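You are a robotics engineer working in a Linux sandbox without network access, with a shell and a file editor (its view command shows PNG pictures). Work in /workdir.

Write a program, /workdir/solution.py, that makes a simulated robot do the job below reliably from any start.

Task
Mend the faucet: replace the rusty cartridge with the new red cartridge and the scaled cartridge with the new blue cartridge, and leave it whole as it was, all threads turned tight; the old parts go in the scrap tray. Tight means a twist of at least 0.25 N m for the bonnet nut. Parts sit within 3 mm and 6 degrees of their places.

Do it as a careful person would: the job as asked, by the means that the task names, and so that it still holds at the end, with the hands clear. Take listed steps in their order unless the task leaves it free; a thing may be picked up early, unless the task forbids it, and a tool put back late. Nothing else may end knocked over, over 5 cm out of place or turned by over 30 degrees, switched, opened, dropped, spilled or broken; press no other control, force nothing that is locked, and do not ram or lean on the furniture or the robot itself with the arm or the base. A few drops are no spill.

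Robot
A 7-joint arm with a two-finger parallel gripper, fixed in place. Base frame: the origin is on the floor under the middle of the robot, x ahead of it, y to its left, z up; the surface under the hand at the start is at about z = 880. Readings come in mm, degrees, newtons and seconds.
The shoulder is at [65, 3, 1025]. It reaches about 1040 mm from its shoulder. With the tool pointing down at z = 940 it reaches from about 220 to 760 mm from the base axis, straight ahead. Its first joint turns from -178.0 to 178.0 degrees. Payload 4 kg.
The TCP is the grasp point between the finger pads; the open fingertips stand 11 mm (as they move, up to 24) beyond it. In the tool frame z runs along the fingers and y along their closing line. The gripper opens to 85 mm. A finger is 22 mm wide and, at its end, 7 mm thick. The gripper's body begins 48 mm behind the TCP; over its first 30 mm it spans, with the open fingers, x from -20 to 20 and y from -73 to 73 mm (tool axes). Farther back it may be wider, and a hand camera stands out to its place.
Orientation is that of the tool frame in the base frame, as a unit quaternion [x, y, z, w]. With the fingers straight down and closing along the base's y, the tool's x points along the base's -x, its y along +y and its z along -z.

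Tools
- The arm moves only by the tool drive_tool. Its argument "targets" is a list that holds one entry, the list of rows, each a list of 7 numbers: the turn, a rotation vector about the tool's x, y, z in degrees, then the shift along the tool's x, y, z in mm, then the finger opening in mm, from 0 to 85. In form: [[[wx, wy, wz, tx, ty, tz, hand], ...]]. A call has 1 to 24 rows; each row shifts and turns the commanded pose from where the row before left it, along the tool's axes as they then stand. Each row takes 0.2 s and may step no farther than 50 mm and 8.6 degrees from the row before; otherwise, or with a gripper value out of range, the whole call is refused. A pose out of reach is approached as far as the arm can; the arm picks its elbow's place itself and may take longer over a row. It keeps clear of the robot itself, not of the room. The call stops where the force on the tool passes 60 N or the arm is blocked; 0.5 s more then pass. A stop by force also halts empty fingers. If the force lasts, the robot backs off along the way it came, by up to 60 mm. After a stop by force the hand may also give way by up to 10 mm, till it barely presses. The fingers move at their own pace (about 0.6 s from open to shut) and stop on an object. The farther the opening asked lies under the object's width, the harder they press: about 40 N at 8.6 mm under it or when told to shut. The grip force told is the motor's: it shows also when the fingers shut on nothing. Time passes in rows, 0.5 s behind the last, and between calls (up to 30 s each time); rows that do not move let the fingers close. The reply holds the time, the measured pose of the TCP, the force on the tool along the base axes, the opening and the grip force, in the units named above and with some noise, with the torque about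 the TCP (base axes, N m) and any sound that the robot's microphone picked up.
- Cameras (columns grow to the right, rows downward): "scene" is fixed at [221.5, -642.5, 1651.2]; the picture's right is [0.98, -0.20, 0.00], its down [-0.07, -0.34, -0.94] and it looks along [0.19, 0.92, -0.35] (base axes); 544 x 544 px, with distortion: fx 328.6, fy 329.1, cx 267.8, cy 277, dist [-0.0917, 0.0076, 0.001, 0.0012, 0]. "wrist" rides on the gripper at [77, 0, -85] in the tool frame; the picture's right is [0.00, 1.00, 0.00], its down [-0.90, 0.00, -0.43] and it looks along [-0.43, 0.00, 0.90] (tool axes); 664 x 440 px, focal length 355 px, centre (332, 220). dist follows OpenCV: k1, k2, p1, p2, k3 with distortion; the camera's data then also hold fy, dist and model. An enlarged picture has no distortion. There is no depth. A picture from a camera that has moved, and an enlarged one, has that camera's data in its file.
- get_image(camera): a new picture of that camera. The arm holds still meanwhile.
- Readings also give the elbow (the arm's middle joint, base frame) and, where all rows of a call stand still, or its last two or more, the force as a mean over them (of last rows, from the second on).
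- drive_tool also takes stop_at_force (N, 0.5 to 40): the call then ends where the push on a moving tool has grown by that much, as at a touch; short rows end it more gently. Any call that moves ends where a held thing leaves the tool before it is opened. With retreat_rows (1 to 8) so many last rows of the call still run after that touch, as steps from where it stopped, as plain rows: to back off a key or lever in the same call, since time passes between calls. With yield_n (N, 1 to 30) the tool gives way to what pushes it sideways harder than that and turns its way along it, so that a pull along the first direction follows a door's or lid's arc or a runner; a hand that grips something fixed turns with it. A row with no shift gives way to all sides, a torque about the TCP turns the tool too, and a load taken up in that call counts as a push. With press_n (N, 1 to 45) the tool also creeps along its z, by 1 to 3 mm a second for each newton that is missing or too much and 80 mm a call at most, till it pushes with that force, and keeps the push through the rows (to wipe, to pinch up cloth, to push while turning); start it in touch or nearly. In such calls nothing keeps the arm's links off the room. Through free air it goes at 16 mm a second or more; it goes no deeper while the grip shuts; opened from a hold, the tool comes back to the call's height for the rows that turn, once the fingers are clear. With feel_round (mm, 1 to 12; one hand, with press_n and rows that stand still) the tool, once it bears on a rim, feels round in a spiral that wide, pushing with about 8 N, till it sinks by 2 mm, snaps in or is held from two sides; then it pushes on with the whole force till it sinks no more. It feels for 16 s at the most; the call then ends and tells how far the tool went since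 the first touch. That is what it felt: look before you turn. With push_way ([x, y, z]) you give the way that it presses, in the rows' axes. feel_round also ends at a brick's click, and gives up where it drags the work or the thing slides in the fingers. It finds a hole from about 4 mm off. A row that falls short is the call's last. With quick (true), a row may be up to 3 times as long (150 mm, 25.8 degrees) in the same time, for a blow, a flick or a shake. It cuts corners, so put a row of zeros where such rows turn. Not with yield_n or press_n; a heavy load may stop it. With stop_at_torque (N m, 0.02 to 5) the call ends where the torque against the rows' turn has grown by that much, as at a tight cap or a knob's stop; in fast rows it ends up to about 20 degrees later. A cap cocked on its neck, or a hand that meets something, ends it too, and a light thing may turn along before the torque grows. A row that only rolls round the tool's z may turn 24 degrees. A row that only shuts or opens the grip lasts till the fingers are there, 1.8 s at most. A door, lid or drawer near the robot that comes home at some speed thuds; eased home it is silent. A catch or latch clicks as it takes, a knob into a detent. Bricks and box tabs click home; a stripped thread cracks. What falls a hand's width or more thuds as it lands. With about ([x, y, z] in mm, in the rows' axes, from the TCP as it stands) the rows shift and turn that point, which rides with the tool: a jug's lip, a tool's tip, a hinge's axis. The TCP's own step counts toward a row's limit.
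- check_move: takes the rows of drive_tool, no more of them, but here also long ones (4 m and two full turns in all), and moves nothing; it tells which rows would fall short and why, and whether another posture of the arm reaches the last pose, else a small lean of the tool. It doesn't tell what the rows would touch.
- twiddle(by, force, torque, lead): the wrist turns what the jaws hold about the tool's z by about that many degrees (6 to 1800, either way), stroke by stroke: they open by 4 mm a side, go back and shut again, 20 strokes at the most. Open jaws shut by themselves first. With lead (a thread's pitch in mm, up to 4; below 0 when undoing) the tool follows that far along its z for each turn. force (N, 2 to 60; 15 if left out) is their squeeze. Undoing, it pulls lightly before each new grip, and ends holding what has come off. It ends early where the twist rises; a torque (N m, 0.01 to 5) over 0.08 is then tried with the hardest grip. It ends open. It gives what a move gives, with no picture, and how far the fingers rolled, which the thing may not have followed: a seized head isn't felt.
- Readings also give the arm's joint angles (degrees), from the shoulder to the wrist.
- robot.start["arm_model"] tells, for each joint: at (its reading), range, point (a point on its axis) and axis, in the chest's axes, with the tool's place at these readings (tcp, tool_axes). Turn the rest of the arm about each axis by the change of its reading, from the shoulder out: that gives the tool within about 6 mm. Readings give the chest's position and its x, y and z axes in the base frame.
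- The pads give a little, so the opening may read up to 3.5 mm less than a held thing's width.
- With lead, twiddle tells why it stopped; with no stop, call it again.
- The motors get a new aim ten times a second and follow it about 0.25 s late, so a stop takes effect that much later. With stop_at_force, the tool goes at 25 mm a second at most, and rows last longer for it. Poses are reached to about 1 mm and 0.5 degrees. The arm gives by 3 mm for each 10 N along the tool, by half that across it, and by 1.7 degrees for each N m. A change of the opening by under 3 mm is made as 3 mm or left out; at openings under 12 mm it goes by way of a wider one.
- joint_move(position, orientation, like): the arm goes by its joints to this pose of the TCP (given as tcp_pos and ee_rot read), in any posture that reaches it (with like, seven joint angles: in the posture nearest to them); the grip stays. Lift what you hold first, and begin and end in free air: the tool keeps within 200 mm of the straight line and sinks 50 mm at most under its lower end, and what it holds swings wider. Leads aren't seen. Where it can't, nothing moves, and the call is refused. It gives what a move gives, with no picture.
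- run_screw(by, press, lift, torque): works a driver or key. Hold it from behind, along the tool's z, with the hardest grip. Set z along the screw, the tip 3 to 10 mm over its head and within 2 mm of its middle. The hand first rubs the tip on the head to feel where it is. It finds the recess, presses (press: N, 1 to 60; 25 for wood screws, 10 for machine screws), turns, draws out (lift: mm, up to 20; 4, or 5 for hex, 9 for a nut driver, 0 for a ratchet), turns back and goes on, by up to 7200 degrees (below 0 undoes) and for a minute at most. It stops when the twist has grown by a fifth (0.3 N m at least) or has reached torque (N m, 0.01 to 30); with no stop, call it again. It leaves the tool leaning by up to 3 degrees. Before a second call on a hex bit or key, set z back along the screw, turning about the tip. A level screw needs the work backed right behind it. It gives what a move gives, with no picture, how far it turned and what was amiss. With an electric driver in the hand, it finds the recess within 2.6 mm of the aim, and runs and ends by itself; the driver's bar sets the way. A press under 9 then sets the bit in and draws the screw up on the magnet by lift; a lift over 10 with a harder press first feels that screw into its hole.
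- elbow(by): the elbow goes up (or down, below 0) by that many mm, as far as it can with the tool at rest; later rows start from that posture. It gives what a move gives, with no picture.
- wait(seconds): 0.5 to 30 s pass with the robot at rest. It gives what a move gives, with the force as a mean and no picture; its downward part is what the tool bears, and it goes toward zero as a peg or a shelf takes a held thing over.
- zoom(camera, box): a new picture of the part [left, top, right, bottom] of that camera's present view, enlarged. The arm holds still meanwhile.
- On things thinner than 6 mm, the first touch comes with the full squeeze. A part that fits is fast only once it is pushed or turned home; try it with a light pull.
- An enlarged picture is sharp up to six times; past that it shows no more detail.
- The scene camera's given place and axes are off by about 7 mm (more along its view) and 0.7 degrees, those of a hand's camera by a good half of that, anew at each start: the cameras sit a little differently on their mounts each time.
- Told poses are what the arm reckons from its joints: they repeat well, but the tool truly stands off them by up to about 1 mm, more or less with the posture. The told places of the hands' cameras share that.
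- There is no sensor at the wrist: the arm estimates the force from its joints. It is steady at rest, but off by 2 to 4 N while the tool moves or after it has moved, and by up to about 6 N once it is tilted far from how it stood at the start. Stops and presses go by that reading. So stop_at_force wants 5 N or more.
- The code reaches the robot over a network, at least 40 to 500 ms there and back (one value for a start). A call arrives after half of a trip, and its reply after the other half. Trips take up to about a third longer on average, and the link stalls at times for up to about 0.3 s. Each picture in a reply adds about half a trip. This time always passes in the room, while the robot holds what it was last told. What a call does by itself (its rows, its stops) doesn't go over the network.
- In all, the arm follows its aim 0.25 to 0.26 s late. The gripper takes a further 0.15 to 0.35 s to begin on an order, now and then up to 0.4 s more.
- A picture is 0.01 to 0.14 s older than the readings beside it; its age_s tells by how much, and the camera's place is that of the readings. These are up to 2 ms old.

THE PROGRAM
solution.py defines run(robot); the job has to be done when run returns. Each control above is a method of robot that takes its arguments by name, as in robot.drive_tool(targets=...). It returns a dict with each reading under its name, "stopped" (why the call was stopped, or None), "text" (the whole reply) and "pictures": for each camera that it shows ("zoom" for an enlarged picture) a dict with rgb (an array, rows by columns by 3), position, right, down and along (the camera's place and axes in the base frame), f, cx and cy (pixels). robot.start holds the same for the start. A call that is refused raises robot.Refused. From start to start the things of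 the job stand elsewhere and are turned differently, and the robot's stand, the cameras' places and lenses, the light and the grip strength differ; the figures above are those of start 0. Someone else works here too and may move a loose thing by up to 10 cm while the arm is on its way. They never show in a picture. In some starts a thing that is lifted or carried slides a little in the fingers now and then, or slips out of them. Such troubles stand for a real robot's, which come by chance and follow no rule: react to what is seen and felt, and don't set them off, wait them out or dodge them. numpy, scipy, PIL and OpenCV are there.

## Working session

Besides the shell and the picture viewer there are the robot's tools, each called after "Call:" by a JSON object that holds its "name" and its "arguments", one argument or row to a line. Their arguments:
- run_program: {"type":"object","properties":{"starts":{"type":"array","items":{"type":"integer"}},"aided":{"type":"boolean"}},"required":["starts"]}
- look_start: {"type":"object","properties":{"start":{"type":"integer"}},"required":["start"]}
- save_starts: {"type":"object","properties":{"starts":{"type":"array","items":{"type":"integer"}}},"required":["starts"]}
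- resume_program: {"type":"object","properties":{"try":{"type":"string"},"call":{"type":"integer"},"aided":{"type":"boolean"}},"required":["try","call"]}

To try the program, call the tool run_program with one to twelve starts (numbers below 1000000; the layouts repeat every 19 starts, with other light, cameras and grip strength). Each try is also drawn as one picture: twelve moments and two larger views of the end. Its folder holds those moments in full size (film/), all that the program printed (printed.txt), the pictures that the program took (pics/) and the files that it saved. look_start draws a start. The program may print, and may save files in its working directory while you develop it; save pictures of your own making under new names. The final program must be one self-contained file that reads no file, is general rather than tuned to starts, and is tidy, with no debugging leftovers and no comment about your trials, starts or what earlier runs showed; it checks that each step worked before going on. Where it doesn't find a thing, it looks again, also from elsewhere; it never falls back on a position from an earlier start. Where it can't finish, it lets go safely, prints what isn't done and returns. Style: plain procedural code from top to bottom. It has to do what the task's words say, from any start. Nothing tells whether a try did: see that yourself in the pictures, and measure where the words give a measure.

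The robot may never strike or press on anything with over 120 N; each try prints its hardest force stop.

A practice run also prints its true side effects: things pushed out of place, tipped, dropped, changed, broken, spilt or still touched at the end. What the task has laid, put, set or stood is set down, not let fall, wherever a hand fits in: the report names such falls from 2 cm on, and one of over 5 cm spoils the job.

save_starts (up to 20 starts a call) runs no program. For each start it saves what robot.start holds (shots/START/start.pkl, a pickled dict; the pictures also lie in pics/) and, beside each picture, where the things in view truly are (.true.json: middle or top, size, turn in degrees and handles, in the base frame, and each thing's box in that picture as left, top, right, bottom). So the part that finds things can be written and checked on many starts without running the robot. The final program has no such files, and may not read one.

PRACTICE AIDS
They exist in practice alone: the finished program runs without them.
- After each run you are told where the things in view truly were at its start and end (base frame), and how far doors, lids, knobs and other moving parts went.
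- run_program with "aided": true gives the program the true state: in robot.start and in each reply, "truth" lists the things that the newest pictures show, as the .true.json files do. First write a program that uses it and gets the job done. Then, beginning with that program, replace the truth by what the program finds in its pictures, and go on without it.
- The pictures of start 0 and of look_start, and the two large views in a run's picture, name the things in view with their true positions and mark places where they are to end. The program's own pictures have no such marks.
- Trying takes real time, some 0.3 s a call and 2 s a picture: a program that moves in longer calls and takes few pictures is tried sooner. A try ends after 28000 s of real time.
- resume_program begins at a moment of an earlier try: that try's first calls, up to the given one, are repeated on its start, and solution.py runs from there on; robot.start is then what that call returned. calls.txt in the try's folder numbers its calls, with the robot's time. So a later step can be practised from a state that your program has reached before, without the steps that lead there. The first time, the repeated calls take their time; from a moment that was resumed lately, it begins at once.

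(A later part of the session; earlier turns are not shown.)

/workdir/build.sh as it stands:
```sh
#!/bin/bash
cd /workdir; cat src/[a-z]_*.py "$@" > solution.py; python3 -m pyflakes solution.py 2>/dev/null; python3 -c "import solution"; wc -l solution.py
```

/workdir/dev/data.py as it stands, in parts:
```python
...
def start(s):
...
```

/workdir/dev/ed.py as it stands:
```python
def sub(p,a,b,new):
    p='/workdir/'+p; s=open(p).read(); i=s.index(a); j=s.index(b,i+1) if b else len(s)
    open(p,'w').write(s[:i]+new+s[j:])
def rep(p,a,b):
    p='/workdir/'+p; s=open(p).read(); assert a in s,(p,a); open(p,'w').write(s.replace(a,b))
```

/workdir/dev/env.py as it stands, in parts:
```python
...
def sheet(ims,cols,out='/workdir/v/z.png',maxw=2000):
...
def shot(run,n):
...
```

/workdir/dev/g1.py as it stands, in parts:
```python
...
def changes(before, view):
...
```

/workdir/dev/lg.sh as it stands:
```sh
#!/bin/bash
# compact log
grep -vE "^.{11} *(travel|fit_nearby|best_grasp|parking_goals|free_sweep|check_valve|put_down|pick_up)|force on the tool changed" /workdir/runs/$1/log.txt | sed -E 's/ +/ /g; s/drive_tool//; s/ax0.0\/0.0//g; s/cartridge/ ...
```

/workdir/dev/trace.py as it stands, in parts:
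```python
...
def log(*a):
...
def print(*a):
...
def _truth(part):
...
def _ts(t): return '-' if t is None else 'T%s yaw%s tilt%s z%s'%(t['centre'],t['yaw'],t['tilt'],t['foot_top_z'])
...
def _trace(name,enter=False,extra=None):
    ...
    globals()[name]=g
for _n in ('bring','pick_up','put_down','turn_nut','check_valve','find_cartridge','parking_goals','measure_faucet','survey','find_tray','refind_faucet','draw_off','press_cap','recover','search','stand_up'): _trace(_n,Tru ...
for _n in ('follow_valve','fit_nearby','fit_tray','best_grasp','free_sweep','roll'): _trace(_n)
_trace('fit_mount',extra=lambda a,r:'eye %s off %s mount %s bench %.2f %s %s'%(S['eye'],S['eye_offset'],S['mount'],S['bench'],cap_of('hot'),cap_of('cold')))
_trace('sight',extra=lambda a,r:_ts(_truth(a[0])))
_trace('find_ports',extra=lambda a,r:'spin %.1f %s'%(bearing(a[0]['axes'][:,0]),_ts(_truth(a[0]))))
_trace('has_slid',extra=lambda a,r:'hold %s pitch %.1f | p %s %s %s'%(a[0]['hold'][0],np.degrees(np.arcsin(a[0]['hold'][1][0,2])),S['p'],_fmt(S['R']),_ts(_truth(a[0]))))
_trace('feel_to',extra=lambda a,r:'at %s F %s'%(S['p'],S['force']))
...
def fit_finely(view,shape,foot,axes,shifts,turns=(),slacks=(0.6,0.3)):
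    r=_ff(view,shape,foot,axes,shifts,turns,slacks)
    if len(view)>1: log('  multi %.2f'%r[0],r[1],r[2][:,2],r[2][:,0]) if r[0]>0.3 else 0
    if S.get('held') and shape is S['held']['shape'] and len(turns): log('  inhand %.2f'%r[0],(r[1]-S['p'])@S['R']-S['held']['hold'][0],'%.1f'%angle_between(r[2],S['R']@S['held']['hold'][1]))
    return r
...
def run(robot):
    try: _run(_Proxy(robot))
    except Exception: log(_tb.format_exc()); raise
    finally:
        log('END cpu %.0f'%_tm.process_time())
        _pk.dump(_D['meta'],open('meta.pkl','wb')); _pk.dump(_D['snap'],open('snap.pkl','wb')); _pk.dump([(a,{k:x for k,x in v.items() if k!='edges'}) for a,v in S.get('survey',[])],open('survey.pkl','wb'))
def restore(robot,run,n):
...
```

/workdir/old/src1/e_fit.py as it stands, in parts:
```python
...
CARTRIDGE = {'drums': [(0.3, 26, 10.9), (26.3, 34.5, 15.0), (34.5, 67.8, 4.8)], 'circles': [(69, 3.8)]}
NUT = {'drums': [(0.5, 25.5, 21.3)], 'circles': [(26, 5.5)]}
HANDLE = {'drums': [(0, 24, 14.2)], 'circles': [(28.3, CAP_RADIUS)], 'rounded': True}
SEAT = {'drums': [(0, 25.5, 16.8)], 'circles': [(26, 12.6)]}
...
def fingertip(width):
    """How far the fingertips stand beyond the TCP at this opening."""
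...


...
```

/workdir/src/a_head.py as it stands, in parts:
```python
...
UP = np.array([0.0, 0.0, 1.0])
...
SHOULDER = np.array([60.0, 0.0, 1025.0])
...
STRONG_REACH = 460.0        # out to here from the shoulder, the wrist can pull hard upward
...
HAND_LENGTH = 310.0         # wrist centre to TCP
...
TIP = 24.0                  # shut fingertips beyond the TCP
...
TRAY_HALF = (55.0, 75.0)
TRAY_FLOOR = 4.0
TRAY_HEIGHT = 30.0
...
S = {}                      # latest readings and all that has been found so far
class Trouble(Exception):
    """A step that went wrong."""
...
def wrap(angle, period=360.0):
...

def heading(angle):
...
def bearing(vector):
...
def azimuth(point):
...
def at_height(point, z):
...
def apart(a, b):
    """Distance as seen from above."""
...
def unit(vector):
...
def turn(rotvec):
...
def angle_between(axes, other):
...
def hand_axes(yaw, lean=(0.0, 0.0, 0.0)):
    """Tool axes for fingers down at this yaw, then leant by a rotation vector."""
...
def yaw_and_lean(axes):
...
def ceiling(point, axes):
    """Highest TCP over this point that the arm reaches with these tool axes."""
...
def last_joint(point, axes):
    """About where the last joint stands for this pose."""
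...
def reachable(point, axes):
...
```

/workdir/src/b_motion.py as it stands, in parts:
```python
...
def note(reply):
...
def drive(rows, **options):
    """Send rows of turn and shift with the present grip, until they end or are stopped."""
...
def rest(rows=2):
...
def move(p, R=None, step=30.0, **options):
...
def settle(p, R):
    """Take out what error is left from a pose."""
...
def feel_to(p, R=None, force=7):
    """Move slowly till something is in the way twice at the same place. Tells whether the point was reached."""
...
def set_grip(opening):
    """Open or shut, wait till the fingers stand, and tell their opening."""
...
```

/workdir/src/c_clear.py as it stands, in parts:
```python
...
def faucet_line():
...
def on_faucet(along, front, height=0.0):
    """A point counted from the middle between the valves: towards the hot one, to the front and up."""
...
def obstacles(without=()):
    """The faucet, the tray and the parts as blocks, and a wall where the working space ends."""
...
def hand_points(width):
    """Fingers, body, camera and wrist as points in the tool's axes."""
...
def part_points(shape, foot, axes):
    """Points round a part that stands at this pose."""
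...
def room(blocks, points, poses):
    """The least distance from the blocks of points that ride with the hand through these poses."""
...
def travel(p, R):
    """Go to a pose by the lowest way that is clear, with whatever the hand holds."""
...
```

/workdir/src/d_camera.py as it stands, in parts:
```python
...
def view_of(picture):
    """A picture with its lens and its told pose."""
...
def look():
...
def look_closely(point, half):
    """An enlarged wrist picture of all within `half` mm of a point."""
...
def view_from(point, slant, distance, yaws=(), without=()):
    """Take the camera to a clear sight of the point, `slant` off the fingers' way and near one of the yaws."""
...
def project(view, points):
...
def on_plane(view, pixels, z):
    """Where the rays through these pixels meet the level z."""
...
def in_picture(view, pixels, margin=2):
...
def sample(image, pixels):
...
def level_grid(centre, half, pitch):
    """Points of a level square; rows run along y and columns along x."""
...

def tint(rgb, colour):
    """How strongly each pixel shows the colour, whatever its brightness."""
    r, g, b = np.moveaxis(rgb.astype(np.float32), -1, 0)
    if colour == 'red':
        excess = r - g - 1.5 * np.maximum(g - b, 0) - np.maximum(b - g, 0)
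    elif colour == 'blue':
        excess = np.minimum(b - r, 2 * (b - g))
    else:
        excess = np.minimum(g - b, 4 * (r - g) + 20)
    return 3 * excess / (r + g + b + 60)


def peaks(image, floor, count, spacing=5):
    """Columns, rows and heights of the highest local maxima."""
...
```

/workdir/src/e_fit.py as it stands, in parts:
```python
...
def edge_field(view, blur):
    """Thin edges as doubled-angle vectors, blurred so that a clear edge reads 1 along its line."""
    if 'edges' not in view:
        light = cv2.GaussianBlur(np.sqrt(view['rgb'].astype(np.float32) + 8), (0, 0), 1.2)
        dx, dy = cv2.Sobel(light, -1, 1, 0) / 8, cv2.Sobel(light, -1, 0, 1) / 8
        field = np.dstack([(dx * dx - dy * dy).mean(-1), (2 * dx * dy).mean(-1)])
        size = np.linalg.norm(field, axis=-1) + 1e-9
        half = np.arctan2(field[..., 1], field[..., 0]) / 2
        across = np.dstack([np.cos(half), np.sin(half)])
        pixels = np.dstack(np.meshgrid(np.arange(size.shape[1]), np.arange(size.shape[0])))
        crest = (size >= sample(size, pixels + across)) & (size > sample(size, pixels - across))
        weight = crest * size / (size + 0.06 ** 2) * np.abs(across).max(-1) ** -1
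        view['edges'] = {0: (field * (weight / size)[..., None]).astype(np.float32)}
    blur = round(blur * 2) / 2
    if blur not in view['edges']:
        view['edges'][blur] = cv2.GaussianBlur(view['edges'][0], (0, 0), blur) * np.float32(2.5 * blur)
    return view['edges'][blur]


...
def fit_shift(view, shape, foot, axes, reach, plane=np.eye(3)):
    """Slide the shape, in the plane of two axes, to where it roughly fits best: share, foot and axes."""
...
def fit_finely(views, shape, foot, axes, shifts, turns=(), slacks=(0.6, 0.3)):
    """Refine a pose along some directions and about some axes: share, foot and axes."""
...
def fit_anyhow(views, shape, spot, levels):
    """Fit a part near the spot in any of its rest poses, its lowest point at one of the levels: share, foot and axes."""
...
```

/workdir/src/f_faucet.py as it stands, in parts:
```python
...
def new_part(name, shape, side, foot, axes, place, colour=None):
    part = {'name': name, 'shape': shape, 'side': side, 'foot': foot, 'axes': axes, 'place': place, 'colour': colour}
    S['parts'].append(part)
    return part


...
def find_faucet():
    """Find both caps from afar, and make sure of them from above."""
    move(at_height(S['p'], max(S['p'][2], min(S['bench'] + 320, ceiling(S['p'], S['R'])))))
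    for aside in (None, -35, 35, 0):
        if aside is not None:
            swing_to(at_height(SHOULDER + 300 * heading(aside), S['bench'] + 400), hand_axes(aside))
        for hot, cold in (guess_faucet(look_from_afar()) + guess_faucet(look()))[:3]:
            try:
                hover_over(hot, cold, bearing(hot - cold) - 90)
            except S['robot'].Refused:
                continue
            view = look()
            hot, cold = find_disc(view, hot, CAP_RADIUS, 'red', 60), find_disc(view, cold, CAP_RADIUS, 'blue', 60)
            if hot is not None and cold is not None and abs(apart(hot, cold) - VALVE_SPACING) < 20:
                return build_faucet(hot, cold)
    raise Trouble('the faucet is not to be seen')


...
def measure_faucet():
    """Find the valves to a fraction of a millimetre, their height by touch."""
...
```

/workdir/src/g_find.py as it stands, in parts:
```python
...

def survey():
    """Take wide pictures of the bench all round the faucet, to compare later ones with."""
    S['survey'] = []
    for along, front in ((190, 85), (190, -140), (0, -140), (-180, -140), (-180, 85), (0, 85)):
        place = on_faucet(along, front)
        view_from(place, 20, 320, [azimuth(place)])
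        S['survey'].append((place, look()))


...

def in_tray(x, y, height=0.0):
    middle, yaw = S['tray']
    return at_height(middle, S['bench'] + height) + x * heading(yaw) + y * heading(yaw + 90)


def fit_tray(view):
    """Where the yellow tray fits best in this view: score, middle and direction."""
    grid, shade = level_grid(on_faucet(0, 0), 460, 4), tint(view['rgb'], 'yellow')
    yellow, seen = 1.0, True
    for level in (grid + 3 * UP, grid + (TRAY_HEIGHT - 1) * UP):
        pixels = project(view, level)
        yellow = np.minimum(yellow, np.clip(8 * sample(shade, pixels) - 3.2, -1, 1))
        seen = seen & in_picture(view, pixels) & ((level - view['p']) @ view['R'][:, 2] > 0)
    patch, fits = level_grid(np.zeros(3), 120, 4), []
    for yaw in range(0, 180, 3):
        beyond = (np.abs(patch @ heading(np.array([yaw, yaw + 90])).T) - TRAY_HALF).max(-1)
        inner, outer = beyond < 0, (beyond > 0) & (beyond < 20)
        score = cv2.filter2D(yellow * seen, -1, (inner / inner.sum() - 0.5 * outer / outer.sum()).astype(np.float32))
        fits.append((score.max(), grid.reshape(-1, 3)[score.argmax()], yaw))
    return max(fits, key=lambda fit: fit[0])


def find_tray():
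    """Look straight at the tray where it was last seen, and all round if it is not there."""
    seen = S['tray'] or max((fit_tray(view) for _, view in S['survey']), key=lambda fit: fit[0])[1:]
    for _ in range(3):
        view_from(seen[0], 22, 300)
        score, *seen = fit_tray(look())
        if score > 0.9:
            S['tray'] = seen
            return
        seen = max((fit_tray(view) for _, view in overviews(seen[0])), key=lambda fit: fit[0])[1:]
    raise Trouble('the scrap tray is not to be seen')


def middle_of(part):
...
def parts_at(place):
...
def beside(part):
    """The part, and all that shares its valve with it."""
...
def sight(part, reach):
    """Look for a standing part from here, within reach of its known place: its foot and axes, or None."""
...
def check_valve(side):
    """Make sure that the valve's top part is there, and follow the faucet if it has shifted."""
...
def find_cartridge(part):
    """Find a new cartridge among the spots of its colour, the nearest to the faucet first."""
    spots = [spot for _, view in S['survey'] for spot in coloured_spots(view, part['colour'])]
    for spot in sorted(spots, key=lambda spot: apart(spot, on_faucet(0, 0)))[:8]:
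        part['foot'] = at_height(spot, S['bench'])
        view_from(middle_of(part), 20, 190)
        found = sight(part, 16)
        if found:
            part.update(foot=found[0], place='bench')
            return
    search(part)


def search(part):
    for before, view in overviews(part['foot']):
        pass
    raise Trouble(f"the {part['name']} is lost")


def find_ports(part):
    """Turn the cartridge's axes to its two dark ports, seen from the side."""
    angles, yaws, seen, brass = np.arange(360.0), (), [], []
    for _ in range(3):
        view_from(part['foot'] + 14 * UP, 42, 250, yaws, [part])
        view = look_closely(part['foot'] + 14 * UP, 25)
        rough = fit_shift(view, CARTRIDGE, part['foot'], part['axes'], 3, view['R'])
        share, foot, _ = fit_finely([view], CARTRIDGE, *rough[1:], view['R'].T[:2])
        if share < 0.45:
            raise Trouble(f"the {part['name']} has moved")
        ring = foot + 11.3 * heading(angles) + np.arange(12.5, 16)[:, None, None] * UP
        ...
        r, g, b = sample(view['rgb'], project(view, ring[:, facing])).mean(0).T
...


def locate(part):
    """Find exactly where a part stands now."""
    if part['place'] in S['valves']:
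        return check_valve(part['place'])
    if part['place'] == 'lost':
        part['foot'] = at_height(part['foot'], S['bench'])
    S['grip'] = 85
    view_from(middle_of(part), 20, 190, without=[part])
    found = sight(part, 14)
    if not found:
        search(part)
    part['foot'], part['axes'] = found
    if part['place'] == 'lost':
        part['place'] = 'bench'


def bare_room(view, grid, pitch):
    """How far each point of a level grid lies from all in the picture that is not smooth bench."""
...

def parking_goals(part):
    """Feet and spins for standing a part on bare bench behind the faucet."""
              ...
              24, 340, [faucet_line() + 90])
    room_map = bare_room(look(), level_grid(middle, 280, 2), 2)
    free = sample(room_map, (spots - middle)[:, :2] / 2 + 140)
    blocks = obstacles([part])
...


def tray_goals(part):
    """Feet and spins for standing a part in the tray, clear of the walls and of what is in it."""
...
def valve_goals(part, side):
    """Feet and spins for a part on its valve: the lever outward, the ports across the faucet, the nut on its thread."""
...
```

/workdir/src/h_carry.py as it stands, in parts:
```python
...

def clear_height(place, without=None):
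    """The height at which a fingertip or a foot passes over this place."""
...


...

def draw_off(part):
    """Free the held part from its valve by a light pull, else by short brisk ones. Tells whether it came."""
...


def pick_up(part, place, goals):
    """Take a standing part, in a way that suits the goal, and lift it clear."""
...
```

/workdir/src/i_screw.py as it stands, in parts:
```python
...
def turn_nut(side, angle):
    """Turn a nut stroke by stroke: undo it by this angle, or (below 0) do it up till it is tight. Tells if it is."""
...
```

```bash
cd /workdir; python3 - <<'E'
exec(open('dev/env.py').read())
ims=[]
for run,n in (('028_start18',300),('028_start10',300)):
    sv=pickle.load(open(f'runs/{run}/survey.pkl','rb'))
    M=pickle.load(open(f'runs/{run}/meta.pkl','rb'))
    v,m=shot(run,list(M)[30])
    S['valves']={s:{'seat':[q for q in S['parts'] if q['name']==s+' valve'][0]} for s in('hot','cold')}
    for k in (2,4,5):
        v=sv[k][1]; im=cv2.resize(v['rgb'],None,fx=1.0,fy=1.0)
        for h,(a,f0,f1),col in ((0,(144,-46,46),(0,255,0)),(66,(144,-46,46),(255,0,255))):
            c=project(v,[on_faucet(x,y,h) for x,y in((a,f0),(a,f1),(-a,f1),(-a,f0))])
            cv2.polylines(im,[c.astype(np.int32)],True,col,1)
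        ims.append(im)
sheet(ims,3)
E
```

```text
(no output)
```

View /workdir/start0/pics/000_scene.png

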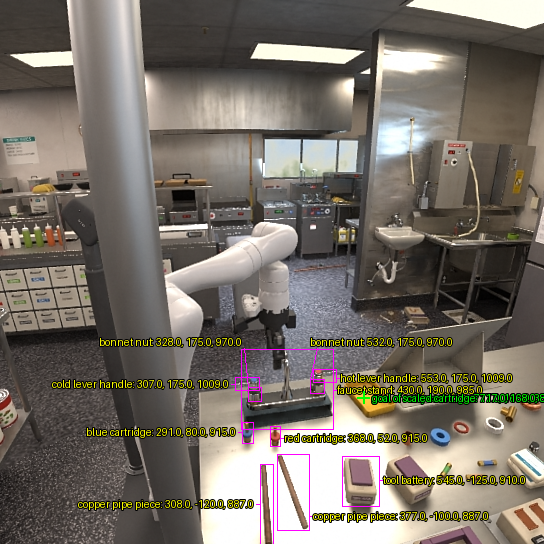

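View /workdir/v/z.png

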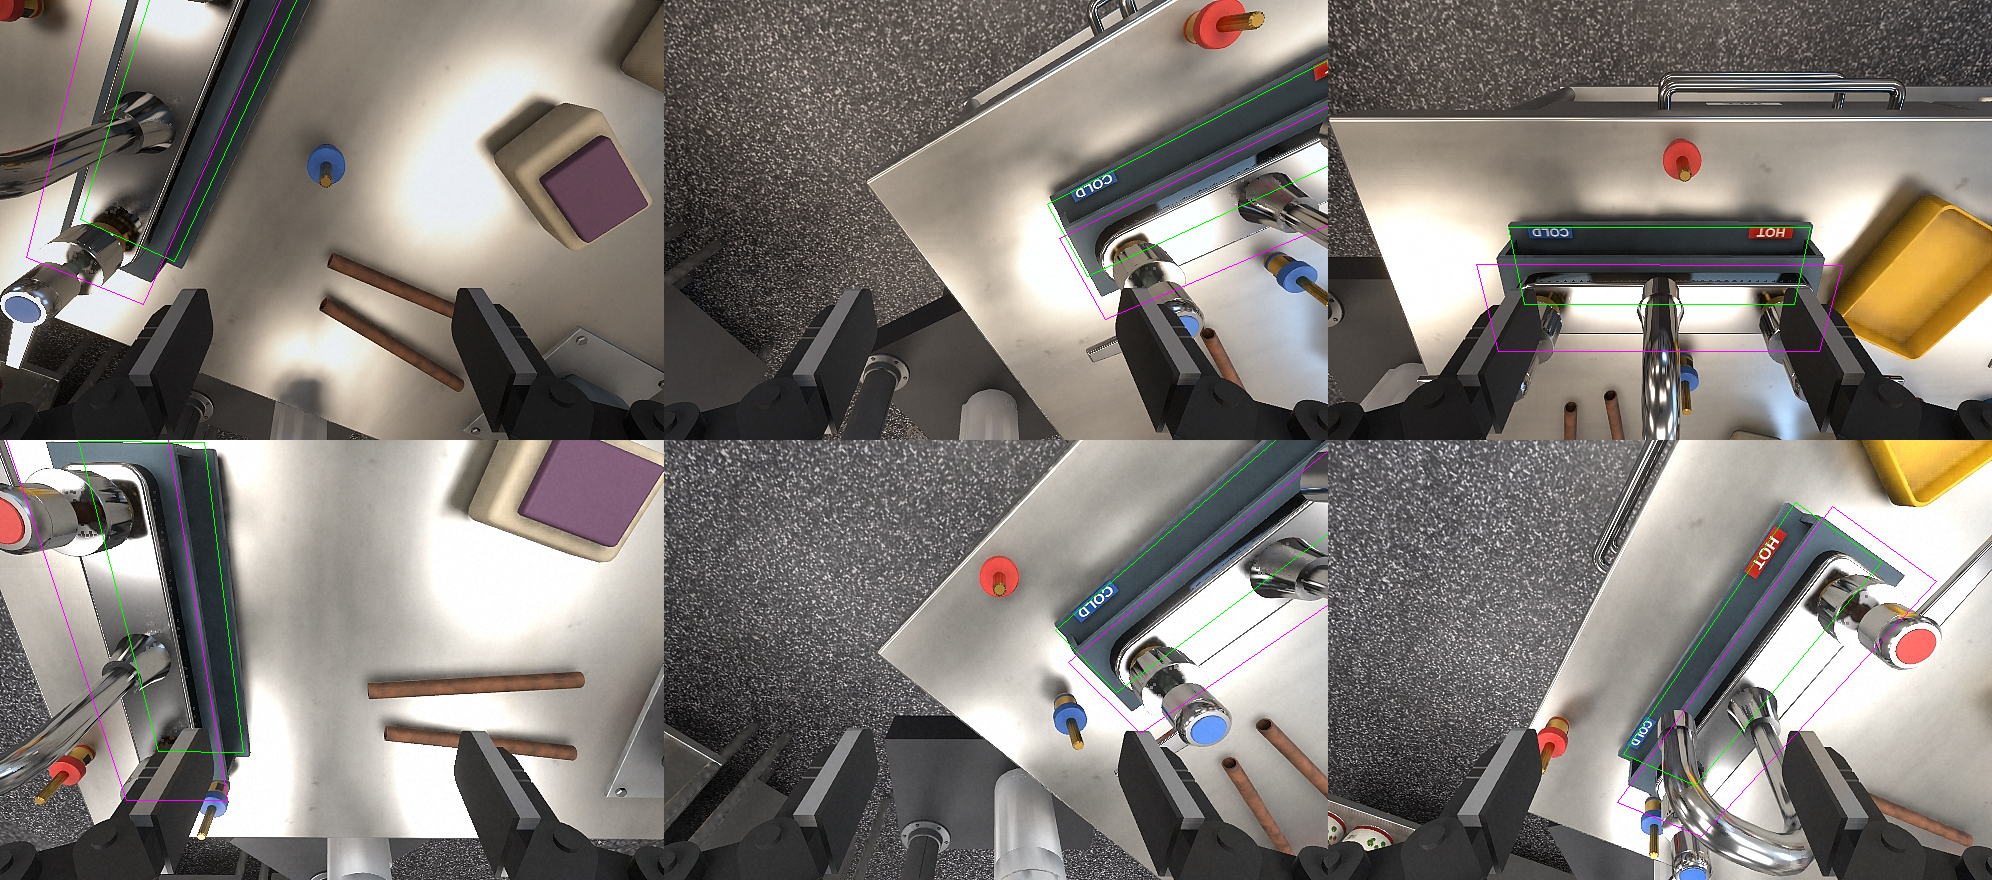

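```bash
cd /workdir; cat > /tmp/p2.py <<'E'
exec(open('dev/ed.py').read())
# ---- camera helpers
rep('src/d_camera.py',"def tint(rgb, colour):",'''def light_and_slope(view):
    """A smoothed picture on a scale of even noise, and how steeply it changes."""
    light = cv2.GaussianBlur(np.sqrt(view['rgb'].astype(np.float32) + 8), (0, 0), 1.2)
    return light, np.hypot(cv2.Sobel(light, -1, 1, 0), cv2.Sobel(light, -1, 0, 1)).max(-1) / 8


def tint(rgb, colour):''')
rep('src/e_fit.py',"light = cv2.GaussianBlur(np.sqrt(view['rgb'].astype(np.float32) + 8), (0, 0), 1.2)\n        dx","light = light_and_slope(view)[0]\n        dx")
# ---- survey
sub('src/g_find.py',"def survey","def in_tray",'''def known_pixels(view):
    """Where the parts whose places are known show in this view."""
    mask = np.zeros(view['rgb'].shape[:2], np.uint8)
    for part in S['parts']:
        if part['place'] not in ('hand', 'lost'):
            points = part_points(part['shape'], part['foot'], part['axes'])
            cv2.fillConvexPoly(mask, cv2.convexHull(project(view, points).astype(np.int32)), 1)
    return cv2.dilate(mask, np.ones((11, 11))) > 0


def bare_pixels(view):
    """Where the picture shows nothing but smooth bench."""
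    light, slope = light_and_slope(view)
    _, patches, stats, _ = cv2.connectedComponentsWithStats((slope > 0.28).astype(np.uint8))
    rough = (patches > 0) & (stats[patches, cv2.CC_STAT_AREA] > 60)
    rough |= (light.max(-1) < 7.5) | (tint(view['rgb'], 'yellow') > 0.5)
    return (~rough).astype(np.float32)


def survey():
    """Take wide pictures of the bench all round the faucet, to compare later ones with."""
    S['survey'] = []
    for along, front in ((190, 85), (190, -140), (0, -140), (-180, -140), (-180, 85), (0, 85)):
        place = on_faucet(along, front)
        view_from(place, 20, 320, [azimuth(place)])
        view = look()
        S['survey'].append(dict(view, known=known_pixels(view), bare=bare_pixels(view)))


def overviews():
    """Each surveyed picture with a new one from the same pose."""
    S['grip'] = 85
    rise = max(S['bench'] + 200 - S['p'][2], 0)
    move(at_height(S['p'], min(S['p'][2] + rise, ceiling(S['p'], S['R']))))
    for before in S['survey']:
        travel(*before['hand'][:2])
        yield before, look()


''')
rep('src/g_find.py',"max((fit_tray(view) for _, view in S['survey']), key","max((fit_tray(view) for view in S['survey']), key")
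rep('src/g_find.py',"overviews(seen[0])","overviews()")
rep('src/g_find.py',"for _, view in S['survey'] for spot","for view in S['survey'] for spot")
rep('src/g_find.py',"def fit_tray(view):",'''def within_tray(point):
    middle, yaw = S['tray']
    return np.all(np.abs(heading(np.array([yaw, yaw + 90])) @ (point - middle)) < TRAY_HALF)


def fit_tray(view):''')
sub('src/g_find.py',"def search(part)","def find_ports",'''def news(before, view, colour):
    """How much there is round each pixel that was not there before, or that has the colour."""
    light, slope = light_and_slope(view)
    pixels = np.dstack(np.meshgrid(np.arange(light.shape[1]), np.arange(light.shape[0])))
    source = project(before, on_plane(view, pixels, S['bench'] + 20))
    old = sample(light_and_slope(before)[0], source)
    old += np.median(light - old, axis=(0, 1))
    change = np.maximum(light - cv2.dilate(old, np.ones((5, 5))), cv2.erode(old, np.ones((5, 5))) - light).max(-1)
    new = (change > 0.8) & (cv2.dilate(slope, np.ones((9, 9))) > 0.4) & in_picture(before, source) & ~before['known']
    if colour:
        new |= tint(view['rgb'], colour) > 0.45
    return cv2.GaussianBlur((new & ~known_pixels(view)).astype(np.float32), (0, 0), 14, borderType=cv2.BORDER_CONSTANT)


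def changed_spots(part):
    """Places on the bench or the stand where something new shows, each with how clearly."""
    grid = level_grid(on_faucet(0, 0, 18), 450, 5)
    local = (grid - on_faucet(0, 0)) @ turn(faucet_line() * UP)
    grid[(np.abs(local[..., :2]) < [138, 38]).all(-1), 2] += 58
    seen = np.sort([sample(news(before, view, part['colour']), project(view, grid)) for before, view in overviews()], 0)
    score = (seen[-1] + 0.5 * seen[-2] + 0.25 * seen[-3]) * (np.linalg.norm(grid - SHOULDER, axis=-1) < 760)
    return [(height, grid[row, column]) for (column, row), height in zip(*peaks(score, 0.12, 8, 13))]


def collar_colour(views, foot, axes):
    """Red or blue if a cartridge at this pose shows that colour, else None."""
    ring = heading(np.arange(0, 360, 15.0)) @ axes.T
    pixels = []
    for view in views:
        facing = ring[ring @ unit(view['p'] - foot) > 0]
        points = foot + np.vstack([13 * facing + 32 * axes[:, 2], 15 * facing + 29 * axes[:, 2]])
        pixels.extend(sample(view['rgb'], project(view, points)))
    return next((colour for colour in ('red', 'blue') if np.median(tint(np.array(pixels), colour)) > 0.3), None)


def identify(part, spot):
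    """Look at a spot from three sides for a part in any pose. Tells whether it is there, and notes how."""
    shape, side, bench = part['shape'], part['side'], S['bench']
    part['place'], S['grip'] = 'lost', 85
    seat = S['valves'][side]['seat']['foot']
    on_valve = apart(spot, seat) < 14
    views, yaws = [], ()
    for _ in range(3):
        view_from(spot, 32, 240, yaws, parts_at(side) if on_valve else ())
        views.append(look_closely(spot, 80))
        yaws = [yaw_and_lean(views[0]['hand'][1])[0] + 120 * len(views)]
    if on_valve:
        levels = bench + shape['seated'] + np.arange(0, 31 if shape is not NUT else 55, 3)
    else:
        levels = bench + np.array([0, 4] if spot[2] < bench + 45 else [48, 52, 56, 60, 64])
    share, foot, axes = fit_anyhow(views, shape, spot, levels)
    if share < 0.4 or (shape is CARTRIDGE and collar_colour(views, foot, axes) != part['colour']):
        return False
    if any(other['place'] != 'lost' and other['shape'] is shape and np.linalg.norm(other['foot'] - foot) < 20
           for other in S['parts']):
        return False
    part.update(foot=foot, axes=axes, place='astray')
    if axes[2, 2] > 0.992:
        upright = turn(bearing(axes[:, 0]) * UP)
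        if apart(foot, seat) < 2.5:
            part.update(foot=at_height(seat, foot[2]), axes=upright, place=side)
        elif foot[2] < bench + 8:
            place = 'tray' if within_tray(foot) else 'bench'
            part.update(foot=at_height(foot, bench + TRAY_FLOOR * (place == 'tray')), axes=upright, place=place)
    return True


def search(part):
    """Find a part that is not where it was left: on its valve, or wherever the bench has changed."""
    part['place'], last = 'lost', part['foot']
    on_valve = S['valves'][part['side']]['seat']['foot'] + (part['shape']['seated'] - SEAT['seated'] + 25) * UP
    spots = changed_spots(part) + [(0.6 if apart(last, on_valve) < 60 else 0.2, on_valve)]
    for _, spot in sorted(spots, key=lambda entry: apart(entry[1], last) / 1500 - entry[0]):
        if identify(part, spot):
            return
    raise Trouble(f"the {part['name']} is not to be seen")


''')
sub('src/g_find.py',"def locate(part)","def parking_goals",'''def locate(part):
    """Find exactly where a part is now."""
    if part['place'] in S['valves']:
        return check_valve(part['place'])
    if part['place'] == 'lost' or (part['place'] == 'astray' and not identify(part, middle_of(part))):
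        search(part)
    if part['place'] in ('bench', 'tray'):
        S['grip'] = 85
        view_from(middle_of(part), 20, 190, without=[part])
        found = sight(part, 14)
        if not found:
            part['place'] = 'lost'
            raise Trouble(f"the {part['name']} has moved")
        part['foot'], part['axes'] = found


''')
rep('src/g_find.py',"""    room_map = bare_room(look(), level_grid(middle, 280, 2), 2)
""","""    view = look()
    bare = sample(bare_pixels(view), project(view, level_grid(middle, 280, 2))) > 0.9
    room_map = 2 * cv2.distanceTransform(bare.astype(np.uint8), cv2.DIST_L2, 5)
""")
rep('dev/trace.py',"[(a,{k:x for k,x in v.items() if k!='edges'}) for a,v in S.get('survey',[])]","[{k:x for k,x in v.items() if k!='edges'} for v in S.get('survey',[])]")
rep('dev/trace.py',"'recover','search','stand_up')","'identify','search')")
rep('dev/trace.py',"_trace('sight',","_trace('changed_spots',extra=lambda a,r:' '.join('%.2f%s'%(h,p.round()) for h,p in r))\n_trace('collar_colour')\n_trace('fit_anyhow',extra=lambda a,r:'mid %s z %s x %s'%(r[1]+a[1]['top']/2*r[2][:,2],r[2][:,2],r[2][:,0]))\n_trace('identify',extra=lambda a,r:a[0]['place']+' '+_ts(_truth(a[0])))\n_trace('sight',")
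rep('dev/trace.py',"'identify','search')","'search')")

# ---- carrying
sub('src/h_carry.py',"def clear_height","def draw_off",'''def points_of(part):
    return part_points(part['shape'], part['foot'], part['axes'])


def clear_height(place, without=None):
    """The height at which a fingertip or a foot passes over this place."""
    if place in S['valves']:
        return 14 + max(part['foot'][2] + part['shape']['top'] for part in parts_at(place) if part is not without)
    if place == 'astray':
        return 50 + points_of(without)[:, 2].min()
    return S['bench'] + 14 + (TRAY_HEIGHT if place == 'tray' else 0)


def effort(p, R):
    return abs(last_joint(p, R) - last_joint(S['p'], S['R']))


def hazard(blocks, points, poses):
    """A cost for the hand in these poses: for being near known things, and low over any but bare bench."""
    spare = room(blocks, points, poses)
    if spare < 2 or not all(reachable(p, R) for p, R in poses):
        return np.inf
    p, R = poses[0]
    low = p + points @ R.T
    low = low[low[:, 2] < S['bench'] + 66]
    bare = np.max([sample(view['bare'], project(view, low)) for view in S['survey']], 0)
    return 150 * max(11 - spare, 0) + 0.25 * (S['bench'] + 66 - low[bare < 0.5, 2]).sum()


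def best_placing(part, grasp, place, goals):
    """The best way to set down a part that is held by this grasp: cost, hand pose, and which goal."""
    blocks = obstacles([part] + (parts_at(place) if place in S['valves'] else []))
    offset, axes = grasp['hold']
    stand, upright = offset + axes @ grasp['stance'][0], axes @ grasp['stance'][1]
    lift = (clear_height(place, part) - goals[0][0][2]) * UP
    points, options = hand_points(grasp['open']), []
    for spot, spin in goals:
        R = turn(spin * UP) @ upright.T
        p = spot - R @ stand
        if grasp['spins'] is None or abs(wrap(spin - grasp['spins'])) < 40:
            options.append((2 * apart(spot, goals[0][0]) + 0.4 * effort(p, R), p, R, (spot, spin)))
    best = (np.inf, None, None, None)
    for cost, p, R, goal in sorted(options, key=lambda option: option[0]):
        if cost < best[0] and reachable(p + lift, R):
            best = min(best, (cost + hazard(blocks, points, [(p, R), (p + lift, R)]), p, R, goal), key=lambda way: way[0])
    return best


def grasps(part, lay):
    """Ways to grip a part so as to stand it up or to lay it down, each with a cost."""
    shape, foot, axes = part['shape'], part['foot'], part['axes']
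    points, lying = points_of(part), abs(axes[2, 2]) < 0.7
    if lying:
        frames = [hand_axes(bearing(axes[:, 2]) + twist) for twist in (0, 180, 90, 270)]
    else:
        twists = (0, 180, 15, -15, 165, -165, 90, -90) if shape is HANDLE else range(0, 360, 10)
        frames = [axes @ turn([0 if axes[2, 2] > 0 else 180, 0, 0]) @ hand_axes(twist) for twist in twists]
    for frame in frames:
        line = frame[:, 1]
        by_lever = shape is HANDLE and abs(line @ axes[:, 0]) > 0.7
        endwise = by_lever or abs(line @ axes[:, 2]) > 0.7
        if lay and shape is HANDLE and not lying and not by_lever:
            continue
        for pitch in range(-60, 61, 12):
            R = frame @ turn([0, pitch, 0])
            up = axes[:, 2] if not lay else UP if lying else np.sign(pitch) * -frame[:, 0]
            leans = np.degrees(np.arccos(np.clip([-R[2, 2], -R[:, 2] @ up], -1, 1)))
            if leans.max() > 61 or abs(line @ up) > 0.3:
                continue
            p, width = foot + (shape['grip'] + 6 * (by_lever and lying)) * axes[:, 2], shape['width']
            if endwise:
                span = (points - p) @ line
                p, width = p + (span.min() + span.max()) / 2 * line, np.ptp(span)
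            tips = np.array([(x, y, fingertip(width) - 0.5) for x in (-11, 11) for y in (-width / 2, width / 2)]) @ R.T
            for way in (UP, up):
                p = p + way * max((points @ way).min() + 1 - ((p + tips) @ way).min(), 0)
            stance = (np.zeros(3), np.eye(3))
            if lay:
                along = unit(np.cross(np.cross(up, axes[:, 2]), up))
                spot = points.mean(0) + ((points - points.mean(0)) @ up).min() * up
                stance = ((spot - foot) @ axes, axes.T @ np.column_stack([along, np.cross(up, along), up]))
            cost = 15 * leans.sum() + 3000 * np.ptp(leans) / 90 * lying + effort(p, R) + 1500 * endwise
            if shape is HANDLE and not endwise:
                cost += 1150 * abs(line @ axes[:, 0])
            if shape is HANDLE and part['place'] in S['valves']:
                cost += 12 * max(apart(p - HAND_LENGTH * R[:, 2], SHOULDER) - STRONG_REACH, 0)
            yield cost, {'p': p, 'R': R, 'hold': ((foot - p) @ R, R.T @ axes), 'stance': stance, 'width': width,
                         'open': min(width + shape['open'] - shape['width'], 85), 'endwise': endwise,
                         'spins': faucet_line() - 90 if lay and lying else None}


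def best_grasp(part, place, goals, lay):
    """The plainest grasp that has room both here and at the goal, or None."""
    blocks, best = obstacles(beside(part)), (np.inf, None)
    top = points_of(part)[:, 2].max() + 14
    for cost, grasp in sorted(grasps(part, lay), key=lambda option: option[0]):
        p, R = grasp['p'], grasp['R']
        if cost >= best[0] or (grasp['endwise'] and place in S['valves']):
            continue
        grasp['above'] = at_height(p, max(top, clear_height(part['place'], part)) + TIP + 3)
        cost += 700 * sum(np.linalg.norm(p - q) < 15 and angle_between(R, Q) < 25 for q, Q in part['misses'])
        cost += hazard(blocks, hand_points(grasp['open']), [(p, R), ((p + grasp['above']) / 2, R), (grasp['above'], R)])
        if cost < best[0]:
            best = min(best, (cost + best_placing(part, grasp, place, goals)[0], grasp), key=lambda option: option[0])
    return best[1]


''')
sub('src/h_carry.py',"def pick_up",None,'''def pick_up(part, grasp):
    """Take a part by this grasp and lift it clear."""
    source, p, R, above = part['place'], grasp['p'], grasp['R'], grasp['above']
    part['misses'].append((p, R))
    S['grip'] = grasp['open']
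    travel(above, R)
    found = sight(part, 6)
    if not found or (source not in ('bench', 'tray') and apart(found[0], part['foot']) > 2.5 + 2.5 * (source == 'astray')):
        raise Trouble(f"the {part['name']} has moved")
    if source in ('bench', 'tray'):
        p, above = p + found[0] - part['foot'], above + found[0] - part['foot']
        part['foot'], part['axes'] = found
    settle(above, R)
    if not feel_to(p, R):
        move(above, R)
        raise Trouble(f"the fingers met something on their way round the {part['name']}")
    settle(p, R)
    if abs(set_grip(0) - grasp['width']) < 4:
        offset = (part['foot'] - S['p']) @ S['R']
        grasp.update(width=S['width'], hold=(np.array([offset[0], grasp['hold'][0][1], offset[2]]), S['R'].T @ part['axes']))
        clear = S['p'] + (clear_height(source, part) - points_of(part)[:, 2].min()) * UP
        S['held'] = part
        part.update(place='hand', grasp=grasp)
        if source in ('bench', 'tray') or draw_off(part):
            part['misses'].pop()
            return move(clear, R, step=5)
        S['held'], part['place'] = None, source
    set_grip(grasp['open'])
    move(above, R)
    if part['shape'] is NUT and source in S['valves']:
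        turn_nut(source, 360)
    raise Trouble(f"the {part['name']} did not come along")


def has_slid(part):
    """See whether the held part has slid between the fingers; if so, take note of how it sits now."""
    shape, (offset, axes) = part['shape'], part['grasp']['hold']
    view = look_closely(S['p'] + S['R'] @ (offset + shape['top'] / 2 * axes[:, 2]), 72 if shape is HANDLE else 42)
    p, R = S['p'], S['R']
    foot, axes = p + R @ offset, R @ axes
    shifts, turns = R.T[[0, 2]], [R[:, 1], axes[:, 2]] if shape is HANDLE else [R[:, 1]]
    near = fit_finely([view], shape, foot, axes, shifts, turns)
    pivots = [turn(pitch * R[:, 1]) for pitch in range(-24, 25, 6)]
    far = max((fit_shift(view, shape, p + Q @ (foot - p), Q @ axes, 14, R[:, [0, 2, 1]]) for Q in pivots),
              key=lambda fit: fit[0])
    far = fit_finely([view], shape, *far[1:], shifts, turns)
    share, new_foot, new_axes = far if far[0] > near[0] + 0.08 else near
    slid = share > 0.4 and (np.linalg.norm(new_foot - foot) > 3 or angle_between(axes, new_axes) > 3.5)
    if slid:
        part['grasp']['hold'] = ((new_foot - p) @ R, R.T @ new_axes)
    return slid


def hover(part, place, goals):
    """Carry the held part to just over the best of the goals: the hand's pose for setting it down, and that goal."""
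    _, p, R, goal = best_placing(part, part['grasp'], place, goals)
    if goal is None:
        raise Trouble(f"the hand has no room to put the {part['name']} down")
    above = p + (clear_height(place) - goal[0][2]) * UP
    travel(above, R)
    settle(above, R)
    return p, R, goal


def put_down(part, place, goals):
    """Carry the held part to one of the goals, lower it by touch and let go."""
    shape, grasp, on_valve = part['shape'], part['grasp'], place in S['valves']
    p, R, goal = hover(part, place, goals)
    if has_slid(part):
        if on_valve:
            raise Trouble(f"the {part['name']} has slid in the fingers")
        p, R, goal = hover(part, place, sorted(goals, key=lambda other: apart(other[0], goal[0])))
    if place == 'tray' and apart(fit_tray(look())[1], S['tray'][0]) > 12:
        raise Trouble('the scrap tray has moved')
    above, down = S['p'], [float(x) for x in -R[2]]
    feel_to(p - 5 * UP, R)
    if on_valve and S['p'][2] - p[2] > 4.5:
        drive([[0] * 6] * 2, press_n=12, feel_round=3, push_way=down)
    if S['p'][2] - p[2] > (4.5 if on_valve else 8):
        move(above, R, step=5)
        raise Trouble(f"the {part['name']} met something on its way down")
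    if on_valve and shape is not NUT:
        drive([[0] * 6] * 10, press_n=15, push_way=down)
        move(S['p'] + 0.3 * UP * max(S['force'][2] - 3, 0))
    part.update(foot=p + R @ grasp['hold'][0], axes=R @ grasp['hold'][1])
    S['held'], part['place'] = None, place if part['axes'][2, 2] > 0.99 else 'astray'
    set_grip(grasp['open'])
    move(at_height(S['p'], max(clear_height(place), points_of(part)[:, 2].max() + 14) + TIP + 3))


def goals_at(part, place):
    if place == 'bench':
        return parking_goals(part)
    if place == 'tray':
        find_tray()
        return tray_goals(part)
    check_valve(place)
    if part['shape'] is CARTRIDGE:
        find_ports(part)
    return valve_goals(part, place)


def carry(part, place):
    """Take a part one stage nearer to its place: straight there, else by way of the bench. Tells where it went."""
    if S['held']:
        goal = 'bench' if place in S['valves'] or part['grasp']['stance'][0].any() else place
        put_down(part, goal, goals_at(part, goal))
        return goal
    direct = place == 'tray' or (place in S['valves'] and part['place'] == 'bench')
    for goal in [place] * direct + ['bench']:
        goals = goals_at(part, goal)
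        grasp = best_grasp(part, goal, goals, False)
        if not grasp and goal == 'bench' and part['axes'][2, 2] < 0.7:
            grasp = best_grasp(part, goal, goals, True)
        if grasp:
            pick_up(part, grasp)
            put_down(part, goal, goals)
            return goal
    raise Trouble(f"the hand has no room to take the {part['name']}")


def bring(part, place):
    """Take a part to the bench, the tray or a valve, and see that it is there."""
    went = None
    for _ in range(12):
        try:
            if not S['held']:
                locate(part)
                if part['place'] == place and (went == place or place == 'bench'):
                    return
            went = None
            went = carry(part, place)
        except Trouble as trouble:
            print(f'Trying again: {trouble}.')
    raise Trouble(f"the {part['name']} could not be brought to its place")


''')
rep('src/f_faucet.py',"'place': place, 'colour': colour}","'place': place,\n            'colour': colour, 'misses': []}")
rep('dev/trace.py',"a[0]['hold'][0],np.degrees(np.arcsin(a[0]['hold'][1][0,2]))","a[0]['grasp']['hold'][0],np.degrees(np.arcsin(a[0]['grasp']['hold'][1][0,2]))")
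rep('dev/trace.py',"S['held']['hold']","S['held']['grasp']['hold']")
rep('dev/trace.py',"'best_grasp',","")
rep('dev/trace.py',"_trace('sight',","_trace('best_grasp',extra=lambda a,r:r and 'p %s z %s yaw %.0f w %.1f'%(r['p'],r['R'][:,2],yaw_and_lean(r['R'])[0],r['width']))\n_trace('sight',")
rep('dev/lg.sh',"best_grasp|","")
E
python3 /tmp/p2.py; ./build.sh dev/trace.py
```

```text
1665 solution.py
```

```bash
cd /workdir; cat > /tmp/p3.py <<'E'
exec(open('dev/ed.py').read())
rep('src/h_carry.py',"0.25 * (S['bench'] + 66","0.5 * (S['bench'] + 66")
rep('src/h_carry.py',"""            return goal
    raise Trouble(f"the hand has no room to take""","""            return goal
    if place == 'tray' and within_tray(middle_of(part)):
        part['place'] = place
        return place
    raise Trouble(f"the hand has no room to take""")
E
python3 /tmp/p3.py
cat > dev/y0.py <<'E'
def drop(part, along, front, height, lean, speed=0, yaw=None):
    locate(part)
    goals=parking_goals(part); g=best_grasp(part,'bench',goals,False); pick_up(part,g)
    p=on_faucet(along,front,height); R=hand_axes(yaw_and_lean(S['R'])[0] if yaw is None else yaw,np.array(lean,float))
    travel(p,R)
    S['held']=None; S['grip']=85
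    d=S['R'].T@(speed*heading(faucet_line()))
    drive([[0,0,0,*d]]*3); part.update(place='lost',foot=S['p']); rest(5)
    log('DROPPED',part['name'],S['p'])
def recover(part,place='bench'):
    try: bring(part,place); log('RECOVERED',part['name'],_ts(_truth(part)))
    except Trouble as t: log('FAILED',t); raise
def prelude(robot):
    S.update(robot=robot, mount=np.zeros(6), bench=880.0, grip=85, held=None, tray=None)
    note(robot.start)
    lens = view_of(robot.start['pictures']['wrist'])
    S.update(lens=lens, eye=(lens['p'] - S['p']) @ S['R'], eye_axes=S['R'].T @ lens['R'], eye_offset=np.zeros(3))
    measure_faucet(); survey(); find_tray()
    for valve in S['valves'].values(): find_cartridge(valve['new'])
    valve=S['valves']['hot']
    bring(valve['handle'], 'bench'); check_valve('hot'); turn_nut('hot', 1100); bring(valve['nut'], 'bench')
    log('PRELUDE DONE')
_id=identify
_cnt=[0]
def identify(part,spot):
    _cnt[0]+=1
    if _cnt[0]>_LIM[0]: raise RuntimeError('dev limit')
    return _id(part,spot)
_LIM=[12]
E
cat > dev/y1.py <<'E'
def _run(robot):
    prelude(robot); v=S['valves']['hot']
    for part,args in ((v['old'],(40,-110,130,(50,0,0))),(v['nut'],(0,-120,90,(55,0,0))),(v['handle'],(0,-120,90,(55,0,0)))):
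        drop(part,*args); recover(part)
E
./build.sh dev/trace.py dev/y0.py dev/y1.py
```

```text
1701 solution.py
```

Call:
{"name": "run_program", "arguments": {
  "starts": [14,10],
  "aided": true
}}

```text
start 14: the program crashed; ended at 166 s after 114 calls; force stops 0; side effects: faucet handle0 is still touched; picture: runs/029_start14/film.png
truly, at the start (base frame, mm): red cartridge middle [263.0, 40.0, 915.0], turned -134.0 degrees; blue cartridge middle [184.0, 298.0, 915.0], turned -22.0 degrees; bonnet nut middle [532.0, 175.0, 970.0], turned -180.0 degrees; hot lever handle middle [553.0, 175.0, 1009.0], turned -180.0 degrees; bonnet nut middle [328.0, 175.0, 970.0], turned -180.0 degrees; cold lever handle middle [307.0, 175.0, 1009.0], turned -180.0 degrees; faucet scrap top [654.0, 165.0, 884.0], turned 177.0 degrees; faucet stand middle [430.0, 190.0, 985.0], turned -180.0 degrees; scrap tray middle [654.0, 165.0, 895.0], turned 177.0 degrees; copper pipe piece middle [377.0, -100.0, 887.0], turned 94.0 degrees; drain drawer middle [554.0, 176.0, 761.0], slid to 0.0 (shut 0.0, open 344.0)
truly, at the end (base frame, mm): red cartridge middle [263.0, 40.0, 915.0], turned -134.0 degrees; blue cartridge middle [184.0, 298.0, 915.0], turned -22.0 degrees; bonnet nut middle [532.0, 175.0, 970.0], turned -180.0 degrees; hot lever handle middle [553.0, 175.0, 1041.0], turned -180.0 degrees; bonnet nut middle [328.0, 175.0, 970.0], turned -180.0 degrees; cold lever handle middle [307.0, 175.0, 1009.0], turned 180.0 degrees; rusty cartridge middle [532.0, 175.0, 979.0], turned -180.0 degrees; faucet scrap top [654.0, 165.0, 884.0], turned 177.0 degrees; faucet stand middle [430.0, 190.0, 985.0], turned 180.0 degrees; scrap tray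 middle [654.0, 165.0, 895.0], turned 177.0 degrees; copper coupling middle [746.0, -25.0, 896.0], turned 25.0 degrees; tool battery middle [545.0, -125.0, 910.0], turned -17.0 degrees; copper pipe piece middle [377.0, -100.0, 887.0], turned 94.0 degrees; tool battery middle [670.0, -150.0, 910.0], turned 9.0 degrees; copper pipe piece middle [308.0, -120.0, 887.0], turned 83.0 degrees; thread tape spool middle [847.0, -39.0, 888.0], turned 63.0 degrees
truly, parts that move: drain drawer slides from 0 (shut) to 344 (open) mm: 0 at the start, 0 to 0 on the way, 0 at the end
Traceback (most recent call last):
  File "solution.py", line 1658, in run
    try: _run(_Proxy(robot))
         ~~~~^^^^^^^^^^^^^^^
  File "solution.py", line 1699, in _run
    prelude(robot); v=S['valves']['hot']
    ~~~~~~~^^^^^^^
  File "solution.py", line 1689, in prelude
    bring(valve['handle'], 'bench'); check_valve('hot'); turn_nut('hot', 1100); bring(valve['nut'], 'bench')
    ~~~~~^^^^^^^^^^^^^^^^^^^^^^^^^^
  File "solution.py", line 1629, in g
    try: r=f(*a,**k)
           ~^^^^^^^^
  File "solution.py", line 1450, in bring
    went = carry(part, place)
  File "solution.py", line 1432, in carry
    put_down(part, goal, goals)
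    ~~~~~~~~^^^^^^^^^^^^^^^^^^^
  File "solution.py", line 1629, in g
    try: r=f(*a,**k)
           ~^^^^^^^^
  File "solution.py", line 1383, in put_down
    p, R, goal = hover(part, place, goals)
                 ~~~~~^^^^^^^^^^^^^^^^^^^^
  File "solution.py", line 1375, in hover
    travel(above, R)
    ~~~~~~^^^^^^^^^^
  File "solution.py", line 1629, in g
    try: r=f(*a,**k)
           ~^^^^^^^^
  File "solution.py", line 345, in travel
    points = np.vstack([points, part_points(S['held']['shape'], *S['held']['hold'])])
                                                                 ~~~~~~~~~^^^^^^^^
KeyError: 'hold'

start 10: the program crashed; ended at 193 s after 110 calls; force stops 0; side effects: faucet handle0 is still touched; picture: runs/029_start10/film.png
truly, at the start (base frame, mm): red cartridge middle [450.0, 42.0, 915.0], turned 140.0 degrees; blue cartridge middle [319.0, -24.0, 915.0], turned 23.0 degrees; bonnet nut middle [535.0, -217.0, 970.0], turned 135.0 degrees; hot lever handle middle [550.0, -232.0, 1009.0], turned 135.0 degrees; bonnet nut middle [391.0, -73.0, 970.0], turned 135.0 degrees; cold lever handle middle [376.0, -58.0, 1009.0], turned 135.0 degrees; faucet scrap top [663.0, -306.0, 884.0], turned 114.0 degrees; faucet stand middle [474.0, -134.0, 985.0], turned 135.0 degrees; copper pipe piece middle [231.0, -302.0, 887.0], turned 49.0 degrees
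truly, at the end (base frame, mm): red cartridge middle [450.0, 42.0, 915.0], turned 140.0 degrees; blue cartridge middle [319.0, -24.0, 915.0], turned 23.0 degrees; bonnet nut middle [535.0, -217.0, 970.0], turned 135.0 degrees; hot lever handle middle [551.0, -232.0, 1041.0], turned 135.0 degrees; bonnet nut middle [391.0, -73.0, 970.0], turned 135.0 degrees; cold lever handle middle [376.0, -58.0, 1009.0], turned 135.0 degrees; faucet scrap top [663.0, -306.0, 884.0], turned 114.0 degrees; faucet stand middle [474.0, -134.0, 985.0], turned 135.0 degrees; scrap tray middle [663.0, -306.0, 895.0], turned 114.0 degrees; copper coupling middle [546.0, -509.0, 896.0], turned -20.0 degrees; tool battery middle [333.0, -438.0, 910.0], turned -62.0 degrees; copper pipe piece middle [231.0, -302.0, 887.0], turned 49.0 degrees; tool battery middle [403.0, -544.0, 910.0], turned -36.0 degrees; copper pipe piece middle [168.0, -267.0, 887.0], turned 38.0 degrees; thread tape spool middle [607.0, -591.0, 888.0], turned 18.0 degrees; thirty amp fuse middle [495.0, -625.0, 887.0], turned -13.0 degrees
truly, parts that move: drain drawer slides from 0 (shut) to 344 (open) mm: 0 at the start, 0 to 0 on the way, 0 at the end; tape drawer slides from 0 (shut) to 344 (open) mm: 0 at the start, 0 to 0 on the way, 0 at the end
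Traceback (most recent call last):
  File "solution.py", line 1658, in run
    try: _run(_Proxy(robot))
         ~~~~^^^^^^^^^^^^^^^
  File "solution.py", line 1699, in _run
    prelude(robot); v=S['valves']['hot']
    ~~~~~~~^^^^^^^
  File "solution.py", line 1689, in prelude
    bring(valve['handle'], 'bench'); check_valve('hot'); turn_nut('hot', 1100); bring(valve['nut'], 'bench')
    ~~~~~^^^^^^^^^^^^^^^^^^^^^^^^^^
  File "solution.py", line 1629, in g
    try: r=f(*a,**k)
           ~^^^^^^^^
  File "solution.py", line 1450, in bring
    went = carry(part, place)
  File "solution.py", line 1432, in carry
    put_down(part, goal, goals)
    ~~~~~~~~^^^^^^^^^^^^^^^^^^^
  File "solution.py", line 1629, in g
    try: r=f(*a,**k)
           ~^^^^^^^^
  File "solution.py", line 1383, in put_down
    p, R, goal = hover(part, place, goals)
                 ~~~~~^^^^^^^^^^^^^^^^^^^^
  File "solution.py", line 1375, in hover
    travel(above, R)
    ~~~~~~^^^^^^^^^^
  File "solution.py", line 1629, in g
    try: r=f(*a,**k)
           ~^^^^^^^^
  File "solution.py", line 345, in travel
    points = np.vstack([points, part_points(S['held']['shape'], *S['held']['hold'])])
                                                                 ~~~~~~~~~^^^^^^^^
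KeyError: 'hold'
```

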